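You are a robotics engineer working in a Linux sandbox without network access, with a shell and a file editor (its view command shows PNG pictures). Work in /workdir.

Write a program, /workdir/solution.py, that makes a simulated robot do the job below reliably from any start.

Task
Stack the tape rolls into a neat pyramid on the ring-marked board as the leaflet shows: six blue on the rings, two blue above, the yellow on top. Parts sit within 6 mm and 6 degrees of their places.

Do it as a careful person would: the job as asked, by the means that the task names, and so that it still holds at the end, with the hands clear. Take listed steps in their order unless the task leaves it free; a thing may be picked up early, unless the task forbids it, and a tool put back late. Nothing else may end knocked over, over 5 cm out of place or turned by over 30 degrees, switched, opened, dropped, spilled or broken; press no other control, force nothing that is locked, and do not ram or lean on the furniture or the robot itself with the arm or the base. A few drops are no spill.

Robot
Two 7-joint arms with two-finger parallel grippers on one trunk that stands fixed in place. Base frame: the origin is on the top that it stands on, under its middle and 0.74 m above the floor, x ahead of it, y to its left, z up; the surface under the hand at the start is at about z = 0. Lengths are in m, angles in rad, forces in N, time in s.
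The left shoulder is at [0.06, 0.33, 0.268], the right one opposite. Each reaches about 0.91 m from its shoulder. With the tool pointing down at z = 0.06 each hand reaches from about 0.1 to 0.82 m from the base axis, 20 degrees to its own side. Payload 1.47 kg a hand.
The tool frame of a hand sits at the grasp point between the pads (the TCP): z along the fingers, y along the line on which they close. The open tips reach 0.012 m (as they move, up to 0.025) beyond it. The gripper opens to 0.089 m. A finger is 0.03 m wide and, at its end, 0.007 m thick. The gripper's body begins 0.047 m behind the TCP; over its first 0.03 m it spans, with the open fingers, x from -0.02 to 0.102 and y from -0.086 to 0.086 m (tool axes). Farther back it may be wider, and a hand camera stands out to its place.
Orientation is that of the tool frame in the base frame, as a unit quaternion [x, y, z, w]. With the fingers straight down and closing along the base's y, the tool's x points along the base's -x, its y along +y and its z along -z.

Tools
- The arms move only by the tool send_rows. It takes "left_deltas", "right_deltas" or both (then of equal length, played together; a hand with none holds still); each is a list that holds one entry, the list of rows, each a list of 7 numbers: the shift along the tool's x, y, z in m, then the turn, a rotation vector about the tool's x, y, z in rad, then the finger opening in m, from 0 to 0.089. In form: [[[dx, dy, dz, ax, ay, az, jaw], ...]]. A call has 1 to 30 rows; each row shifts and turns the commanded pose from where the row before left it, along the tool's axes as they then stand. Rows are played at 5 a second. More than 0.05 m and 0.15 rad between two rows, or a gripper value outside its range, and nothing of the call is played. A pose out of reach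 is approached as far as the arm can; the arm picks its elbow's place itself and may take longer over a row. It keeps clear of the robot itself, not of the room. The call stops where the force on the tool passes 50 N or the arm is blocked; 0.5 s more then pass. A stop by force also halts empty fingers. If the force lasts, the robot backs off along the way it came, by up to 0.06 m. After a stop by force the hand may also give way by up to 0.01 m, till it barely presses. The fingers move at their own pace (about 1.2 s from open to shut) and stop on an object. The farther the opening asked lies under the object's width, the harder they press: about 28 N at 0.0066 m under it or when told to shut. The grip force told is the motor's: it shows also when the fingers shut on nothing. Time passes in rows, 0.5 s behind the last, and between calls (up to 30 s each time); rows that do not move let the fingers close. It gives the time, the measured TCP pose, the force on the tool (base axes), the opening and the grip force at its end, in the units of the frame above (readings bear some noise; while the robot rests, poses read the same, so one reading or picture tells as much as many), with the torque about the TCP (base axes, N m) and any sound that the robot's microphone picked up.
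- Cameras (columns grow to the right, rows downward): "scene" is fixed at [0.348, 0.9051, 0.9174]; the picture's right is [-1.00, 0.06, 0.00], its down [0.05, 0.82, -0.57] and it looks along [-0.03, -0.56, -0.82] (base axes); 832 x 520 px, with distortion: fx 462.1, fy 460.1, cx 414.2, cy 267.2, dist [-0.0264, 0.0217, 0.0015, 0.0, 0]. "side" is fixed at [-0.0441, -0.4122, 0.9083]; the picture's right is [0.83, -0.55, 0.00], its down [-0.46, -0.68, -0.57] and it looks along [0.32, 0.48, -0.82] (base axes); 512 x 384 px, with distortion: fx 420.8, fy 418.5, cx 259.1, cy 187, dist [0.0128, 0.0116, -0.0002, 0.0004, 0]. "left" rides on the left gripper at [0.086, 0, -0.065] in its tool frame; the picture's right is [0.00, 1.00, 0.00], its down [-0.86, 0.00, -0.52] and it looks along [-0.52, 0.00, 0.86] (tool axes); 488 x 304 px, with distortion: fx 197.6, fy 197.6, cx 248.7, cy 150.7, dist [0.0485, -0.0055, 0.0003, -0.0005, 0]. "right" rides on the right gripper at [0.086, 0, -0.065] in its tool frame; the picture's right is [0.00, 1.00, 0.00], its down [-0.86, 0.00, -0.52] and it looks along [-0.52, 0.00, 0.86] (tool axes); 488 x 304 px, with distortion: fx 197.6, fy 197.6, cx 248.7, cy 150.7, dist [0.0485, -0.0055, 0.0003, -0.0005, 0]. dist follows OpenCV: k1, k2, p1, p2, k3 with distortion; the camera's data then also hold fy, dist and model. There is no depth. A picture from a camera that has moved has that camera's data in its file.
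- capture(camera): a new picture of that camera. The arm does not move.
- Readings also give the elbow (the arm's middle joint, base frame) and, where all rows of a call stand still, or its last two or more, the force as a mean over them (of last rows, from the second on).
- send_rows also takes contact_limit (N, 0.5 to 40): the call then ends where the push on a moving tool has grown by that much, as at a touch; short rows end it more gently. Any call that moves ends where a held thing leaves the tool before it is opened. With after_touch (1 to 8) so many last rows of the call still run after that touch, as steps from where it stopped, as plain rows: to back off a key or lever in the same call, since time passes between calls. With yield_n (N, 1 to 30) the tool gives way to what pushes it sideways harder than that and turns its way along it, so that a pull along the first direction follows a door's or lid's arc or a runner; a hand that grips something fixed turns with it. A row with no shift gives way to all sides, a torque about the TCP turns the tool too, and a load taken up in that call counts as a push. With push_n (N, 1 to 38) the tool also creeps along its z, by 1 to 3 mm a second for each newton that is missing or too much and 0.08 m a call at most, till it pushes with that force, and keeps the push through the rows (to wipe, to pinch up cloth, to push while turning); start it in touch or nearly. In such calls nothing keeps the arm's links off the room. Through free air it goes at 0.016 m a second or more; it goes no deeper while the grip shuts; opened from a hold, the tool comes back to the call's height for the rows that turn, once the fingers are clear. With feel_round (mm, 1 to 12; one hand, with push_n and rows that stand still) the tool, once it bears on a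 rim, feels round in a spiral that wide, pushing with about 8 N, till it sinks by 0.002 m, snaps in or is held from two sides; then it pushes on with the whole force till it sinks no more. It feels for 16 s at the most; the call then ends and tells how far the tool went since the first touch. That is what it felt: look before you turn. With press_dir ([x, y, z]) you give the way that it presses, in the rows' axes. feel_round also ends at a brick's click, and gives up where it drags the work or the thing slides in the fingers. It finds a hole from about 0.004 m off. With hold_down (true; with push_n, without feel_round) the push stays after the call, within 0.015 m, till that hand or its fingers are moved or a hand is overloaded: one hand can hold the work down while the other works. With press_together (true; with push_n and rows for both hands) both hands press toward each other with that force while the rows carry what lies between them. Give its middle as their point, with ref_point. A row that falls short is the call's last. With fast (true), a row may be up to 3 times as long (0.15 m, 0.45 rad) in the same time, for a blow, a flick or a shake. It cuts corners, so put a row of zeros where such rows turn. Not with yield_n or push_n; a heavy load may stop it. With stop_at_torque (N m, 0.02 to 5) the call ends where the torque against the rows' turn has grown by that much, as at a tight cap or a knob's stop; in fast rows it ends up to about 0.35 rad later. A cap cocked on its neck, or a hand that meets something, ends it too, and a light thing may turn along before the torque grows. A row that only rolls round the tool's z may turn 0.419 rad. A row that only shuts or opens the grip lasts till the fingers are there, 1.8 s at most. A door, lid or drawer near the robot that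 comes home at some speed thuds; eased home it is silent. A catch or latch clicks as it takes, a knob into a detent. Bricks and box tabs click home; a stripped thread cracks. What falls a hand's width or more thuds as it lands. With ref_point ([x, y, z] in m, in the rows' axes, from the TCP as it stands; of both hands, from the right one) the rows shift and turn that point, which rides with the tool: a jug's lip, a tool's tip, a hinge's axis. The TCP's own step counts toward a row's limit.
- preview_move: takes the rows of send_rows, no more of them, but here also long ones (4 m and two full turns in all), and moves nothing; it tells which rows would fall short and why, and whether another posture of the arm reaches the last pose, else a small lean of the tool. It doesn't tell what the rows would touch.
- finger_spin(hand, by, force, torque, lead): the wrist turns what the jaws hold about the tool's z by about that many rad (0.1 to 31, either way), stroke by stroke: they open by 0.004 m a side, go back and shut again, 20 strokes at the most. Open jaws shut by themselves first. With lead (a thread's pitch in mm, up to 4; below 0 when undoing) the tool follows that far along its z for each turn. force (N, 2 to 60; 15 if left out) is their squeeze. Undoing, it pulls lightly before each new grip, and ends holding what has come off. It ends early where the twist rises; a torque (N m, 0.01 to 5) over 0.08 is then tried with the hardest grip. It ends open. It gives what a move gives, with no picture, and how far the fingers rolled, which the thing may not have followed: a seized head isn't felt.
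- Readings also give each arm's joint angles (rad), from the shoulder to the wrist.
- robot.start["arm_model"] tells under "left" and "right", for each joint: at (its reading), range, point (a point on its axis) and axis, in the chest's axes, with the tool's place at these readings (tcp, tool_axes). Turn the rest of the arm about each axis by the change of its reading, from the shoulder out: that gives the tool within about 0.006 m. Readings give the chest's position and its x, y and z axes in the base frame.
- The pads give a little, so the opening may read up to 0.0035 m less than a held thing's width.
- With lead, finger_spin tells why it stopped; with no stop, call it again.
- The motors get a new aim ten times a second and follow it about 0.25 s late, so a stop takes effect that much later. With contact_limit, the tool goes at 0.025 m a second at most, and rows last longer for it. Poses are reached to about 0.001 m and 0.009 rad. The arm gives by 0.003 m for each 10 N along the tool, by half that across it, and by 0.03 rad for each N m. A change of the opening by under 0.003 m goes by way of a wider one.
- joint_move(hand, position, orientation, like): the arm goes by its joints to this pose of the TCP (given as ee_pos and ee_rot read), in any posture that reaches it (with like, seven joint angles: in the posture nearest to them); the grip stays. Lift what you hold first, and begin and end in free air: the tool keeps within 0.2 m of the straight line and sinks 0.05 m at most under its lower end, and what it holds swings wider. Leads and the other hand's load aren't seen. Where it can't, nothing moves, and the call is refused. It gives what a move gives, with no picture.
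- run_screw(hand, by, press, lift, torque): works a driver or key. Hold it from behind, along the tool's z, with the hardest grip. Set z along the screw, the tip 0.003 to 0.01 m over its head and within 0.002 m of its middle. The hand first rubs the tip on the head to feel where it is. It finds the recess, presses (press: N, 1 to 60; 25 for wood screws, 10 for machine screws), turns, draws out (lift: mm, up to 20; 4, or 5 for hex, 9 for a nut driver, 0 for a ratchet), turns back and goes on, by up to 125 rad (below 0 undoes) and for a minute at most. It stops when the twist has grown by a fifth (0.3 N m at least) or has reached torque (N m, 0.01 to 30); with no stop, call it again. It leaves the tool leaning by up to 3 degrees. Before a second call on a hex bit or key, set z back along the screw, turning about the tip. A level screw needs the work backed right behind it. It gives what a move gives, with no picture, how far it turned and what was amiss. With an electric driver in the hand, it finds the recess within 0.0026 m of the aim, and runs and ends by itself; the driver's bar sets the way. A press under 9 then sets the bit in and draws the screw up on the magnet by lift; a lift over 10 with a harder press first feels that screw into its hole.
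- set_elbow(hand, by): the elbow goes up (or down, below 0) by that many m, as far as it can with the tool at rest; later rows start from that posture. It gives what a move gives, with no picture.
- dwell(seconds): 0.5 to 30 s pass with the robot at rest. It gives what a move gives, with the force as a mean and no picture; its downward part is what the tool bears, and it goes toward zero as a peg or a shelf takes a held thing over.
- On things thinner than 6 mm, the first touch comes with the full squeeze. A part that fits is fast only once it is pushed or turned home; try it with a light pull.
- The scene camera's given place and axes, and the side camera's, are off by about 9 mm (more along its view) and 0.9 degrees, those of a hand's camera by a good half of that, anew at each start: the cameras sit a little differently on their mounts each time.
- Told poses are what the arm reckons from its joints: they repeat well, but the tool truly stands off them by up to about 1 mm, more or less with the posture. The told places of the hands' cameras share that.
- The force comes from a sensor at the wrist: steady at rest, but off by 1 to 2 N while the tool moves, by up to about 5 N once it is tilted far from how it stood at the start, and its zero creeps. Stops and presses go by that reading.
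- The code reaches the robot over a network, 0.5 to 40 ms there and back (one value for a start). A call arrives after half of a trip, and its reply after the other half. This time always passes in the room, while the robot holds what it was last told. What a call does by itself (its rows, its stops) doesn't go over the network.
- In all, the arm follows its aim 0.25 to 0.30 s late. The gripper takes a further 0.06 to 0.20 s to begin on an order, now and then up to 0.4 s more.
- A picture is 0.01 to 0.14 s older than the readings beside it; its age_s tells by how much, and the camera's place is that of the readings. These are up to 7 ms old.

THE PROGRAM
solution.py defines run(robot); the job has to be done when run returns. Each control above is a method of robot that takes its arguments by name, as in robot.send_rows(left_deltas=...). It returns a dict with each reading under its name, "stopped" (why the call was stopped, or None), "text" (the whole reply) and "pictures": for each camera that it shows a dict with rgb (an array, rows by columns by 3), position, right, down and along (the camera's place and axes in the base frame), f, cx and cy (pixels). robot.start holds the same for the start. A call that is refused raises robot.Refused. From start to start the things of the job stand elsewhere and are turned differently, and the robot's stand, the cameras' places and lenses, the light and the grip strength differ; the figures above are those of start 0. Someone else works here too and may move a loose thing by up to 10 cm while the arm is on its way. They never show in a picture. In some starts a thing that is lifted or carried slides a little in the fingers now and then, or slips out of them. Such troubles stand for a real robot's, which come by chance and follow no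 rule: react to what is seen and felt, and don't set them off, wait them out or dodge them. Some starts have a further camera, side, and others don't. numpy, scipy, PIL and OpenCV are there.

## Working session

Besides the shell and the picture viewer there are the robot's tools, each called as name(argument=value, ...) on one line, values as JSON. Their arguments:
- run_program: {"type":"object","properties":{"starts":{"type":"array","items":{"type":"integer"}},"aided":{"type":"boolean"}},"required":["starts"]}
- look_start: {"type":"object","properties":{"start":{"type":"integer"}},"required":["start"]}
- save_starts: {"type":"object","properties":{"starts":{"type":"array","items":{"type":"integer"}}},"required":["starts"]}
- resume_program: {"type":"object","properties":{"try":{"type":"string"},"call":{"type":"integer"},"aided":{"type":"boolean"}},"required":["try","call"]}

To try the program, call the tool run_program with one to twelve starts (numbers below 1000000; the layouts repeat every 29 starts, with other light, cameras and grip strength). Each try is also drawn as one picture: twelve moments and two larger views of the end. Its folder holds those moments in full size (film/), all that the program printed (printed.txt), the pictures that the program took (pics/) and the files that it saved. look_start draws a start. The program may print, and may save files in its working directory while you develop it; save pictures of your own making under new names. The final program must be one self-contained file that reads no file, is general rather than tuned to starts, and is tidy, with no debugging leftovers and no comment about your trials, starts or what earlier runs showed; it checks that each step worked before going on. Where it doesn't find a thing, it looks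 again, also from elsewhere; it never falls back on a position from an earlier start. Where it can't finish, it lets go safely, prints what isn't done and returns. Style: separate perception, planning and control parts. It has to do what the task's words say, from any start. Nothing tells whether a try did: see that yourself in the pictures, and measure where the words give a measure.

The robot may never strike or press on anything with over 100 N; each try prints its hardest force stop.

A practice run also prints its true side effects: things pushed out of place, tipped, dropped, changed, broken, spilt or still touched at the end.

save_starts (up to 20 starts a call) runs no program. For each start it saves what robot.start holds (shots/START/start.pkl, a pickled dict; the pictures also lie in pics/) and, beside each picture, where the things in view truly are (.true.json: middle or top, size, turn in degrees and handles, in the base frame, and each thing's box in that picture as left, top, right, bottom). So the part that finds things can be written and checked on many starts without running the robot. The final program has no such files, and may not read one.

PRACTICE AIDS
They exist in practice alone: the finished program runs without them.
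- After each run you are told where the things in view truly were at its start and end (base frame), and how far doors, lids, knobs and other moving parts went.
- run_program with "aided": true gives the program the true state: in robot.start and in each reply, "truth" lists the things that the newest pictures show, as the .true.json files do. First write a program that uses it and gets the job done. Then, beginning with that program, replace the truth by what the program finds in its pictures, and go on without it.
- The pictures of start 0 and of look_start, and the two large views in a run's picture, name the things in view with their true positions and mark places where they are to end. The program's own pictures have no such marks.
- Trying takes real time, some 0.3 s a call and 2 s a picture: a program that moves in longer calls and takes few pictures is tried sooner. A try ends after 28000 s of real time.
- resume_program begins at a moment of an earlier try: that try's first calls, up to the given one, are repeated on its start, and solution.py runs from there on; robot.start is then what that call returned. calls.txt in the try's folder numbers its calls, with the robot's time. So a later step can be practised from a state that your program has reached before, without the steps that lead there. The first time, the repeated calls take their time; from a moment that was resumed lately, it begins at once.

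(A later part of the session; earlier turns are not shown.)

View /workdir/view/a.png

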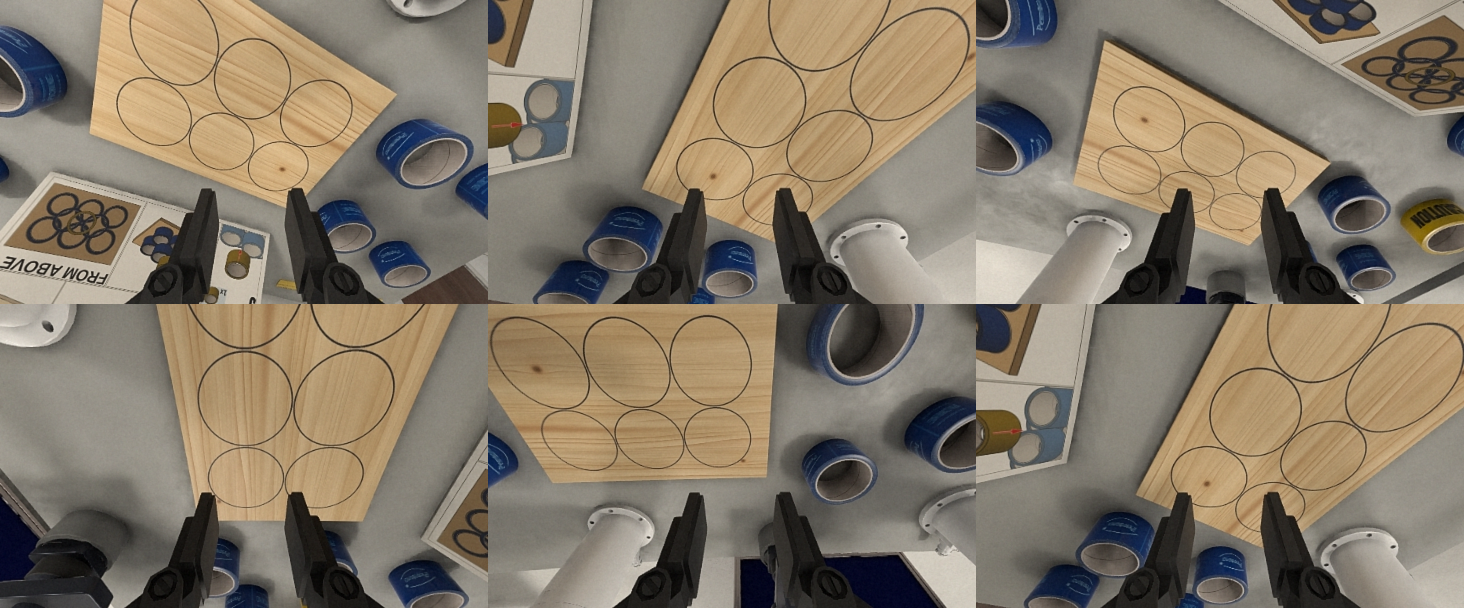

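```bash
cd /workdir && ls && cat build.sh && wc -l src/*.py && cat src/a_head.py src/b_see.py
```

```text
__pycache__
build.sh
core.py
geo.py
leaf1.py
leaf2.py
leaf3.py
mont.py
o1.txt
o2.txt
pics
runs
see.py
shots
solution.py
src
start0
t1.py
t2.py
t3.py
view
#!/bin/bash
cd /workdir
cat src/a_head.py src/b_see.py src/c_plan.py src/d_ctrl.py src/e_job.py > core.py
if [ "$1" = final ]; then cp core.py solution.py; else cat core.py src/z_dev.py > solution.py; fi
python3 -m py_compile solution.py
  125 src/a_head.py
  448 src/b_see.py
  448 src/c_plan.py
  100 src/d_ctrl.py
  419 src/e_job.py
   53 src/z_dev.py
 1593 total
"""Stack eight blue tape rolls and a yellow one into a pyramid on the ring-marked board.

The rolls are wider than the jaws, so each is held by its wall, one finger inside the core.
The hand cameras are calibrated on the board's rings; they then measure every roll before it is
gripped, again while it is held, and once more after it is set down.

Parts of this file: dimensions, perception, planning, control, and the job that joins them.
Lengths are in metres and angles in radians, in the robot's base frame.
"""
import itertools
from dataclasses import dataclass, field, replace

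import cv2
import numpy as np
from scipy.optimize import least_squares, linear_sum_assignment
from scipy.spatial.transform import Rotation

# ======================================================================================
# Dimensions
# ======================================================================================

UP = np.array([0.0, 0.0, 1.0])

ROLL_RADIUS = 0.048
ROLL_HEIGHT = 0.050
CORE_RADIUS = 0.0405            # where the pale core meets the tape
ROLL_COUNT = {"blue": 8, "yellow": 1}

BOARD_HALF = np.array([0.180, 0.125])
BOARD_TOP = 0.018
RING_RADIUS = 0.050
PITCH = 0.102
RINGS = PITCH * np.array([(along, across) for across in (0.5, -0.5) for along in (-1, 0, 1)])

LEAFLET_HALF_WIDTH = 0.21
LEAFLET_DEPTH = 0.195
LEAFLET_HEIGHT = 0.265
LEAFLET_LEAN = np.radians(30)

SHOULDERS = {"left": np.array([0.06, 0.33]), "right": np.array([0.06, -0.33])}
SHOULDER_HEIGHT = 0.268
HANDS = tuple(SHOULDERS)


def unit(vector):
    return vector / np.linalg.norm(vector, axis=-1, keepdims=True)


def direction(angle):
    """Level unit vector(s) at the given heading."""
    return np.stack([np.cos(angle), np.sin(angle), np.zeros_like(angle, dtype=float)], axis=-1)


def heading(vector):
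    return np.arctan2(vector[..., 1], vector[..., 0])


def wrap(angle):
    return (angle + np.pi) % (2 * np.pi) - np.pi


def at_height(xy, z):
    xy = np.asarray(xy, dtype=float)[..., :2]
    return np.concatenate([xy, np.full_like(xy[..., :1], z)], axis=-1)


def level_distance(a, b):
    return np.linalg.norm(np.asarray(a)[..., :2] - np.asarray(b)[..., :2], axis=-1)


def turn(rotvec):
    return Rotation.from_rotvec(rotvec).as_matrix()


def plane_axes(normal):
    """Two unit vectors that span the plane with this normal; x and y for a level plane."""
    first = np.eye(3)[0] if abs(normal[0]) < 0.8 else np.eye(3)[1]
    first = unit(first - (first @ normal) * normal)
    return first, np.cross(normal, first)


@dataclass(eq=False)
class Roll:
    """A tape roll; its axis points from its middle to the face that was seen."""
    colour: str
    centre: np.ndarray
    axis: np.ndarray = field(default_factory=UP.copy)
    error: float = 0.0          # how far off the measurement may be

    @property
    def rim(self):
        return self.centre + self.axis * ROLL_HEIGHT / 2

    @property
    def tilt(self):
        return np.arccos(min(1.0, abs(self.axis[2])))

    @property
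    def top(self):
        return self.centre[2] + half_height(self.tilt)


def half_height(tilt):
    """Height of a tilted roll's middle over its lowest point."""
    return ROLL_HEIGHT / 2 * np.cos(tilt) + ROLL_RADIUS * np.sin(tilt)


@dataclass
class Placement:
    """Position and heading of a thing that stands on the table."""
    x: float
    y: float
    yaw: float

    @property
    def axes(self):
        return np.array([direction(self.yaw), direction(self.yaw + np.pi / 2), UP])

    def to_base(self, local):
        return np.array([self.x, self.y, 0.0]) + np.asarray(local) @ self.axes

    def to_local(self, points):
        return (points - np.array([self.x, self.y, 0.0])) @ self.axes.T


# ======================================================================================
# Perception
# ======================================================================================

WARMTH_SIGN = {"blue": -1.0, "yellow": 1.0}
LEAST_TINT = {"blue": 0.08, "yellow": 0.2}
BOARD_LEVELS = [BOARD_TOP + (layer + 1) * ROLL_HEIGHT for layer in range(3)]
RIM_LEVELS = [ROLL_HEIGHT, 2 * ROLL_HEIGHT] + BOARD_LEVELS
MOUNT_SPREAD = np.array([0.008] * 3 + [0.005] * 3)

# Coloured areas of the leaflet: left, right, bottom, top on its face, and their warmth.
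LEAFLET_PATCHES = [(0.06, 0.195, 0.02, 0.115, 1.0), (-0.175, -0.13, 0.05, 0.075, 2.0),
                   (-0.20, -0.105, 0.012, 0.035, -1.0), (-0.075, 0.02, 0.055, 0.085, -1.2),
                   (-0.04, -0.01, 0.087, 0.10, 1.5), (-0.04, 0.025, 0.035, 0.045, 1.0),
                   (-0.19, -0.115, 0.178, 0.212, 1.2), (-0.09, -0.015, 0.17, 0.195, 0.6),
                   (0.015, 0.085, 0.173, 0.19, 0.6), (0.12, 0.185, 0.178, 0.198, -0.8)]


class View:
    """A picture with its camera's geometry; mount is a turn and a shift in the camera's axes."""

    def __init__(self, picture, mount=np.zeros(6)):
        rgb = np.asarray(picture["rgb"], dtype=np.float32)
        self.grey = rgb.mean(axis=2)
        self.red_over_blue = rgb[..., 0] - rgb[..., 2]
        self.warmth = self.red_over_blue / (rgb[..., 0] + rgb[..., 2] + 30)
        self.focal = np.array([picture["f"], picture.get("fy", picture["f"])])
        self.middle = np.array([picture["cx"], picture["cy"]])
        self.distortion = np.asarray(picture.get("dist", np.zeros(5)), dtype=float)
        self.told_position = np.asarray(picture["position"], dtype=float)
        self.told_axes = np.column_stack([picture[key] for key in ("right", "down", "along")])
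        self.set_mount(mount)

    def mounted(self, mount):
        return self.told_position + self.told_axes @ mount[3:], self.told_axes @ turn(mount[:3])

    def set_mount(self, mount):
        self.position, self.axes = self.mounted(mount)

    def rays(self, points):
        """Directions to the points, in the camera's axes."""
        return unit((points - self.position) @ self.axes)

    def project(self, points):
        """Pixels of the points, and which of them lie in the picture."""
        local = (points - self.position) @ self.axes
        depth = np.maximum(local[..., 2], 1e-3)
        x, y = local[..., 0] / depth, local[..., 1] / depth
        k1, k2, p1, p2, k3 = self.distortion
        r2 = np.minimum(x * x + y * y, 4.0)
        gain = 1 + r2 * (k1 + r2 * (k2 + r2 * k3))
        pixels = np.stack([x * gain + 2 * p1 * x * y + p2 * (r2 + 2 * x * x),
                           y * gain + 2 * p2 * x * y + p1 * (r2 + 2 * y * y)], axis=-1)
        pixels = pixels * self.focal + self.middle
        height, width = self.grey.shape
        inside = ((r2 < 4.0) & (local[..., 2] > 0.01) & (pixels >= 1).all(axis=-1)
                  & (pixels[..., 0] <= width - 2) & (pixels[..., 1] <= height - 2))
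        return pixels, inside

    def sample(self, image, points):
        """Values of an image at a 2-D array of points; NaN outside the picture."""
        pixels, inside = self.project(points)
        pixels = np.where(inside[..., None], pixels, 0).astype(np.float32)
        values = cv2.remap(image, pixels[..., 0], pixels[..., 1], cv2.INTER_CUBIC)
        return np.where(inside, values, np.nan)

    def resolution(self, points, normals):
        """Pixels by which an edge through each point shifts for a metre along its normal."""
        tangents = np.cross(normals, plane_normal(normals))
        here = self.project(points)[0]
        across = self.project(points + 1e-4 * normals)[0] - here
        along = unit(self.project(points + 1e-4 * tangents)[0] - here + 1e-12)
        return np.abs(across[:, 0] * along[:, 1] - across[:, 1] * along[:, 0]) / 1e-4


def plane_normal(directions):
    """Normal of the plane in which all these directions lie."""
    return np.linalg.svd(directions.T @ directions)[0][:, 2]


def plane_grid(origin, normal, half, step):
    first, second = plane_axes(normal)
    ticks = np.arange(-round(half / step), round(half / step) + 1) * step
    return origin + ticks[None, :, None] * first + ticks[:, None, None] * second


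def contrast_votes(image, high, low, full):
    """Per pixel, the share of offset pairs at which `high` exceeds `low` by `full`."""
    high, low = np.rint(high).astype(int), np.rint(low).astype(int)
    pad = max(np.abs(high).max(), np.abs(low).max())
    padded = np.pad(image.astype(np.float32) / full, pad, constant_values=np.nan)
    rows, columns = image.shape

    def shifted(offset):
        return padded[pad + offset[1]:, pad + offset[0]:][:rows, :columns]

    votes = np.zeros(image.shape, dtype=np.float32)
    for a, b in zip(high, low):
        votes += np.fmin(np.fmax(shifted(a) - shifted(b), 0), 1)
    return votes / len(high)


def peaks(score, least, spacing):
    """Indices of the local maxima over a least value, the best first."""
    tops = np.argwhere((score >= cv2.dilate(score, np.ones((spacing, spacing)))) & (score > least))
    kept = []
    for top in sorted(map(tuple, tops), key=lambda index: -score[index]):
        if all(np.abs(np.subtract(top, other)).max() > spacing // 2 for other in kept):
            kept.append(top)
    return kept


@dataclass
class Edges:
    """Edge points found in a view: their rays, sharpness in pixels a metre, and sample numbers."""
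    rays: np.ndarray
    resolution: np.ndarray
    index: np.ndarray

    def on_plane(self, position, axes, origin, normal):
        rays = self.rays @ axes.T
        return position + rays * (((origin - position) @ normal) / (rays @ normal))[:, None]


def trace(view, points, normals, reach, response, least):
    """Search along each normal for the peak of response(sampler), to a fraction of a pixel.

    sampler(image, shift) reads the image along the normals, shifted by that many pixels.
    """
    resolution = np.maximum(view.resolution(points, normals), 100.0)
    span = np.maximum(reach, 1.5 / resolution)
    steps = np.linspace(-1, 1, 33)
    offsets = span[:, None] * steps

    def sampler(image, shift):
        along = offsets + (shift(resolution) / resolution)[:, None]
        return view.sample(image, points[:, None] + along[..., None] * normals[:, None])

    profile = response(sampler)
    seen = np.isfinite(profile).all(axis=1)
    profile = np.nan_to_num(profile)
    best = profile.argmax(axis=1)
    strength = profile.max(axis=1)
    index = np.flatnonzero(seen & (strength > least) & (best > 0) & (best < len(steps) - 1))
    near = np.abs(offsets - offsets[np.arange(len(best)), best][:, None]) * resolution[:, None] < 2
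    weights = np.maximum(profile - 0.7 * strength[:, None], 0) * near
    found = (weights * offsets).sum(axis=1)[index] / weights.sum(axis=1)[index]
    hits = points[index] + found[:, None] * normals[index]
    return Edges(view.rays(hits), resolution[index], index), seen


def step_response(view, sign):
    """Response to a step toward warmer (sign 1) or cooler (sign -1) colour along the normal."""
    def response(sampler):
        def either_side(image):
            return [sampler(image, lambda r, side=side: side * np.maximum(1.0, 0.0007 * r))
                    for side in (-1, 1)]
        before, after = either_side(view.red_over_blue)
        brightness = np.mean(either_side(view.grey), axis=(0, 2))[:, None]
        return sign * (after - before) / (2 * brightness + 30)
    return response


def line_response(view):
    """Response to a thin dark line on wood."""
    def response(sampler):
        def across(image):
            return [sampler(image, lambda r, side=side: side * np.maximum(1.6, 0.0015 * r))
                    for side in (-1, 0, 1)]
        before, line, after = across(view.grey)
        warm_before, _, warm_after = across(view.warmth)
        sides = (before + after) / 2
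        on_wood = (np.minimum(warm_before, warm_after) > 0.08) & (abs(before - after) < 0.3 * sides)
        return (sides - line) / (sides + 10) * on_wood
    return response


# ---- rolls ---------------------------------------------------------------------------

RIM_SAMPLES = 90


@dataclass
class RimFit:
    roll: Roll
    support: float              # share of the rim at which an edge lies on the fitted circle
    scatter: float              # of those edges, in pixels


def fit_rim(view, guess, free, reaches=(0.005, 0.003, 0.002)):
    """Fit the circle between core and tape; free is 2 (x, y), 3 (also height) or 5 (also tilt)."""
    rim, axis = guess.rim, guess.axis
    angles = np.linspace(0, 2 * np.pi, RIM_SAMPLES, endpoint=False)
    for reach in reaches:
        first, second = plane_axes(axis)
        outward = np.cos(angles)[:, None] * first + np.sin(angles)[:, None] * second
        edges, _ = trace(view, rim + CORE_RADIUS * outward, outward, reach,
                         step_response(view, WARMTH_SIGN[guess.colour]), 0.04)
        if len(edges.index) < 0.2 * RIM_SAMPLES:
            return None

        def moved(change):
            change = np.pad(change, (0, 5 - free))
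            return rim + change[:3], unit(axis + 20 * (change[3] * first + change[4] * second))

        def misfit(change):
            centre, normal = moved(change)
            hits = edges.on_plane(view.position, view.axes, centre, normal)
            return (np.linalg.norm(hits - centre, axis=1) - CORE_RADIUS) * edges.resolution

        solved = least_squares(misfit, np.zeros(free), loss="cauchy", f_scale=0.7, x_scale=1e-3,
                               max_nfev=20)
        rim, axis = moved(solved.x)
    close = np.abs(solved.fun) < np.maximum(0.8, 0.0005 * edges.resolution)
    tape = view.sample(view.warmth, rim + (CORE_RADIUS + 0.004) * outward[None, edges.index])[0]
    tinted = WARMTH_SIGN[guess.colour] * tape[close] > LEAST_TINT[guess.colour]
    if tinted.sum() <= close.sum() / 2 or (view.position - rim) @ axis < 0.01:
        return None
    error = 0.7 / np.median(edges.resolution)
    roll = Roll(guess.colour, rim - axis * ROLL_HEIGHT / 2, axis, error)
    return RimFit(roll, close.sum() / RIM_SAMPLES, np.sqrt(np.mean(solved.fun[close] ** 2)))


def rim_guesses(view, colour, origin, axis, half, least):
    """(votes, roll) for the places in a plane where tape surrounds a paler core."""
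    step = 0.002
    grid = plane_grid(origin, axis, half, step)
    image = WARMTH_SIGN[colour] * view.sample(view.warmth, grid)
    outward = direction(np.linspace(0, 2 * np.pi, 24, endpoint=False))[:, :2] / step
    votes = contrast_votes(image, outward * 0.0445, outward * 0.036, 0.12)
    return [(votes[index], Roll(colour, grid[index] - axis * ROLL_HEIGHT / 2, axis))
            for index in peaks(votes, least, 21)]


def flat_roll(view, guess):
    """The fit of a roll that lies flat near the guess, on one of the levels that can bear it."""
    loose = fit_rim(view, guess, 3)
    if loose is None:
        return None
    rim = loose.roll.rim
    level = min(RIM_LEVELS, key=lambda z: abs(z - rim[2]))
    if abs(level - rim[2]) > 0.004 + 0.025 * (view.position[2] - level):
        return None
    sight = rim - view.position
    rim = rim + sight * (level - rim[2]) / sight[2]
    return fit_rim(view, Roll(guess.colour, rim - UP * ROLL_HEIGHT / 2), 2, (0.002,))


def distinct(fits):
    """The best supported of the fits that would fill the same room."""
    kept = []
    for fit in sorted(fits, key=lambda fit: -fit.support):
        if all(np.linalg.norm(fit.roll.centre - other.roll.centre) > 0.042 for other in kept):
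            kept.append(fit)
    return kept


def find_flat_rolls(view, board):
    """The rolls in sight that lie flat on the table, on the board or on other rolls."""
    ahead = 0.6 * unit(at_height(view.axes[:, 2], 0))
    fits = []
    for level in RIM_LEVELS:
        drop = view.position[2] - level
        origin, half = at_height(view.position + drop * ahead, level), min(0.55, 2 * drop)
        if level in BOARD_LEVELS and board is not None:
            origin, half = board.to_base(UP * level), 0.27
        if drop < 0.04:
            continue
        for colour in ROLL_COUNT:
            for _, guess in rim_guesses(view, colour, origin, UP, half, 0.55):
                fit = flat_roll(view, guess)
                if fit and fit.support > 0.6:
                    fits.append(fit)
    return [fit.roll for fit in distinct(fits)]


def find_held_roll(view, expected, tcp, axes):
    """The roll in the fingers, which may have slid or turned there since it was last seen."""
    best = None
    slips = sorted(itertools.product((0, 0.01, 0.02), (0, -0.2, 0.2), (0, -0.2, 0.2), (0, -0.2, 0.2)),
                   key=np.count_nonzero)
    for sunk, *swing in slips:
        swung = turn(axes @ swing)
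        centre = tcp + swung @ (expected.centre - tcp) + sunk * axes[:, 2]
        fit = fit_rim(view, Roll(expected.colour, centre, swung @ expected.axis), 5,
                      (0.006, 0.004, 0.002))
        if fit and level_distance(fit.roll.centre, tcp) < 0.07 and fit.roll.axis @ axes[:, 2] < -0.5:
            best = max(filter(None, (best, fit)), key=lambda fit: fit.support)
            if best.support > 0.45:
                break
    return best.roll if best and best.support > 0.3 else None


# ---- board ---------------------------------------------------------------------------

def ring_samples():
    """Points and outward normals of the rings in the board's frame, away from where they meet."""
    angles = np.radians([quarter + part for quarter in (0, 90, 180, 270)
                         for part in range(21, 70, 6)])
    centres = np.repeat(at_height(RINGS, BOARD_TOP), len(angles), axis=0)
    normals = np.tile(direction(angles), (len(RINGS), 1))
    return centres + RING_RADIUS * normals, normals


def outline_samples(spacing):
    """Points and outward normals of the board's upper edge in the board's frame."""
    points, normals = [], []
    for axis, side in itertools.product((0, 1), (-1, 1)):
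        half = BOARD_HALF[1 - axis] - 0.012
        for along in np.linspace(-half, half, round(2 * half / spacing)):
            normals.append(side * np.eye(3)[axis])
            points.append(normals[-1] * BOARD_HALF[axis] + along * np.eye(3)[1 - axis])
    return at_height(points, BOARD_TOP), np.array(normals)


class BoardEdges:
    """The ring lines and the outline of the board, as found in one view near a guess."""

    def __init__(self, view, board, reach):
        self.view = view
        kinds = [(ring_samples(), line_response(view), 0.12, 1.0),
                 (outline_samples(0.01), step_response(view, -1.0), 0.06, 0.5)]
        rays, weights, points, normals = [], [], [], []
        for (local, outward), response, least, weight in kinds:
            edges, _ = trace(view, board.to_base(local), outward @ board.axes, reach,
                             response, least)
            rays.append(edges.rays)
            weights.append(weight * np.minimum(edges.resolution, 1200.0))
            points.append(local[edges.index])
            normals.append(outward[edges.index])
        self.edges = Edges(*map(np.concatenate, (rays, weights, points)))
        self.points, self.normals = np.concatenate(points), np.concatenate(normals)
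        self.on_ring = np.arange(len(self.points)) < len(points[0])

    def misfit(self, board, mount=None):
        """Distance of each edge point from the board's model, in weighted pixels."""
        camera = (self.view.position, self.view.axes) if mount is None else self.view.mounted(mount)
        hits = board.to_local(self.edges.on_plane(*camera, UP * BOARD_TOP, UP))
        straight = ((hits - self.points) * self.normals).sum(axis=1)
        curved = level_distance(hits, self.points - RING_RADIUS * self.normals) - RING_RADIUS
        return np.where(self.on_ring, curved, straight) * self.edges.resolution


@dataclass
class BoardFit:
    board: Placement
    support: int                # edge points that lie on the fitted model
    ring_support: int
    spread: float               # how far a ring may be off, as far as the edges hold it


def fit_board(views, board, reaches=(0.006, 0.003)):
    """Refine the board's placement in these views; None if too little of it shows."""
    for reach in reaches:
        traced = [BoardEdges(view, board, reach) for view in views]
        if sum(len(edges.points) for edges in traced) < 15:
            return None
        start = np.array([board.x, board.y, board.yaw])
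        scale = np.array([1.0, 1.0, 1 / PITCH])

        def misfit(change):
            moved = Placement(*(start + change * scale))
            return np.concatenate([edges.misfit(moved) for edges in traced] + [20 * change])

        solved = least_squares(misfit, np.zeros(3), loss="cauchy", x_scale=1e-3, max_nfev=20)
        board = Placement(*(start + solved.x * scale))
    close = np.abs(solved.fun[:-3]) < 1.0
    slopes = solved.jac[:-3][close]
    weakest = np.linalg.eigvalsh(slopes.T @ slopes)[0]
    on_ring = np.concatenate([edges.on_ring for edges in traced])
    return BoardFit(board, close.sum(), (close & on_ring).sum(), 1 / np.sqrt(max(weakest, 1.0)))


def find_board(view, around, half):
    """Search a square for the board's warm outline; the fit that its edges support best."""
    step = 0.005
    grid = plane_grid(at_height(around, BOARD_TOP), UP, half + BOARD_HALF[0], step)
    image = view.sample(view.warmth, grid)
    points, normals = outline_samples(0.03)
    guesses = []
    for yaw in np.radians(np.arange(0, 180, 3)):
        axes = Placement(0, 0, yaw).axes
        inside, outside = (((points + side * 0.008 * normals) @ axes)[:, :2] / step
                           for side in (-1, 1))
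        votes = cv2.blur(contrast_votes(image, inside, outside, 0.15), (3, 3))
        best = np.unravel_index(votes.argmax(), votes.shape)
        guesses.append((votes[best], Placement(*grid[best][:2], yaw)))
    chosen = []
    for votes, guess in sorted(guesses, key=lambda entry: -entry[0]):
        if votes > 0.25 and all(abs(np.sin(guess.yaw - other.yaw)) > 0.3 for other in chosen):
            chosen.append(guess)
    fits = [fit_board([view], guess, (0.012, 0.006, 0.004)) for guess in chosen[:3]]
    return max(filter(None, fits), key=lambda fit: fit.support, default=None)


def solve_mount(views, board, reaches):
    """One mount for all views and one placement of the board that agree with the traced edges."""
    mount = np.zeros(6)
    for reach in reaches:
        traced = [BoardEdges(view, board, reach) for view in views]

        def misfit(values):
            moved = Placement(*values[6:])
            return np.concatenate([edges.misfit(moved, values[:6]) for edges in traced])

        start = np.r_[mount, board.x, board.y, board.yaw]
        solved = least_squares(lambda values: np.r_[misfit(values), 0.7 * values[:6] / MOUNT_SPREAD],
                               start, loss="soft_l1" if reach > 0.005 else "cauchy",
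                               x_scale=1e-3, max_nfev=30)
        mount, board = solved.x[:6], Placement(*solved.x[6:])
        for view in views:
            view.set_mount(mount)
    agreeing = [(np.abs(edges.misfit(board))[edges.on_ring] < 1.2).sum() for edges in traced]
    return mount, board, agreeing


# ---- leaflet -------------------------------------------------------------------------

def find_leaflet(view, around, half):
    """(likeness, placement) of the leaflet; the placement is the middle of its lower edge, with
    x pointing behind it."""
    step = 0.01
    across = np.arange(-LEAFLET_HALF_WIDTH, LEAFLET_HALF_WIDTH + step / 2, step)
    upward = np.arange(0.0, 0.23, step)
    template = np.zeros((len(upward), len(across)), dtype=np.float32)
    for left, right, bottom, top, warmth in LEAFLET_PATCHES:
        template[np.ix_((upward >= bottom) & (upward <= top),
                        (across >= left) & (across <= right))] = warmth
    template = cv2.GaussianBlur(template, (0, 0), 0.6)
    warmth = cv2.GaussianBlur(view.warmth, (0, 0), 1.5)
    strip = np.arange(-half - LEAFLET_HALF_WIDTH, half + LEAFLET_HALF_WIDTH + step / 2, step)
    face = (upward[:, None, None] * np.array([np.sin(LEAFLET_LEAN), 0, np.cos(LEAFLET_LEAN)])
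            - strip[None, :, None] * np.eye(3)[1])
    best = (0.0, None)
    for yaw, behind in itertools.product(np.radians(np.arange(-30, 31, 3)),
                                         np.arange(-half, half, step)):
        frame = Placement(*(at_height(around, 0) + behind * direction(yaw))[:2], yaw)
        image = view.sample(warmth, frame.to_base(face))
        if np.isfinite(image).sum() < 0.5 * template.size:
            continue
        image = np.clip(np.nan_to_num(image - np.nanmedian(image)), -0.3, 0.3).astype(np.float32)
        likeness = cv2.matchTemplate(image, template, cv2.TM_CCOEFF_NORMED)[0]
        if likeness.max() > best[0]:
            shift = strip[likeness.argmax()] + LEAFLET_HALF_WIDTH
            best = (likeness.max(), Placement(*frame.to_base([0, -shift, 0])[:2], yaw))
    return best
```

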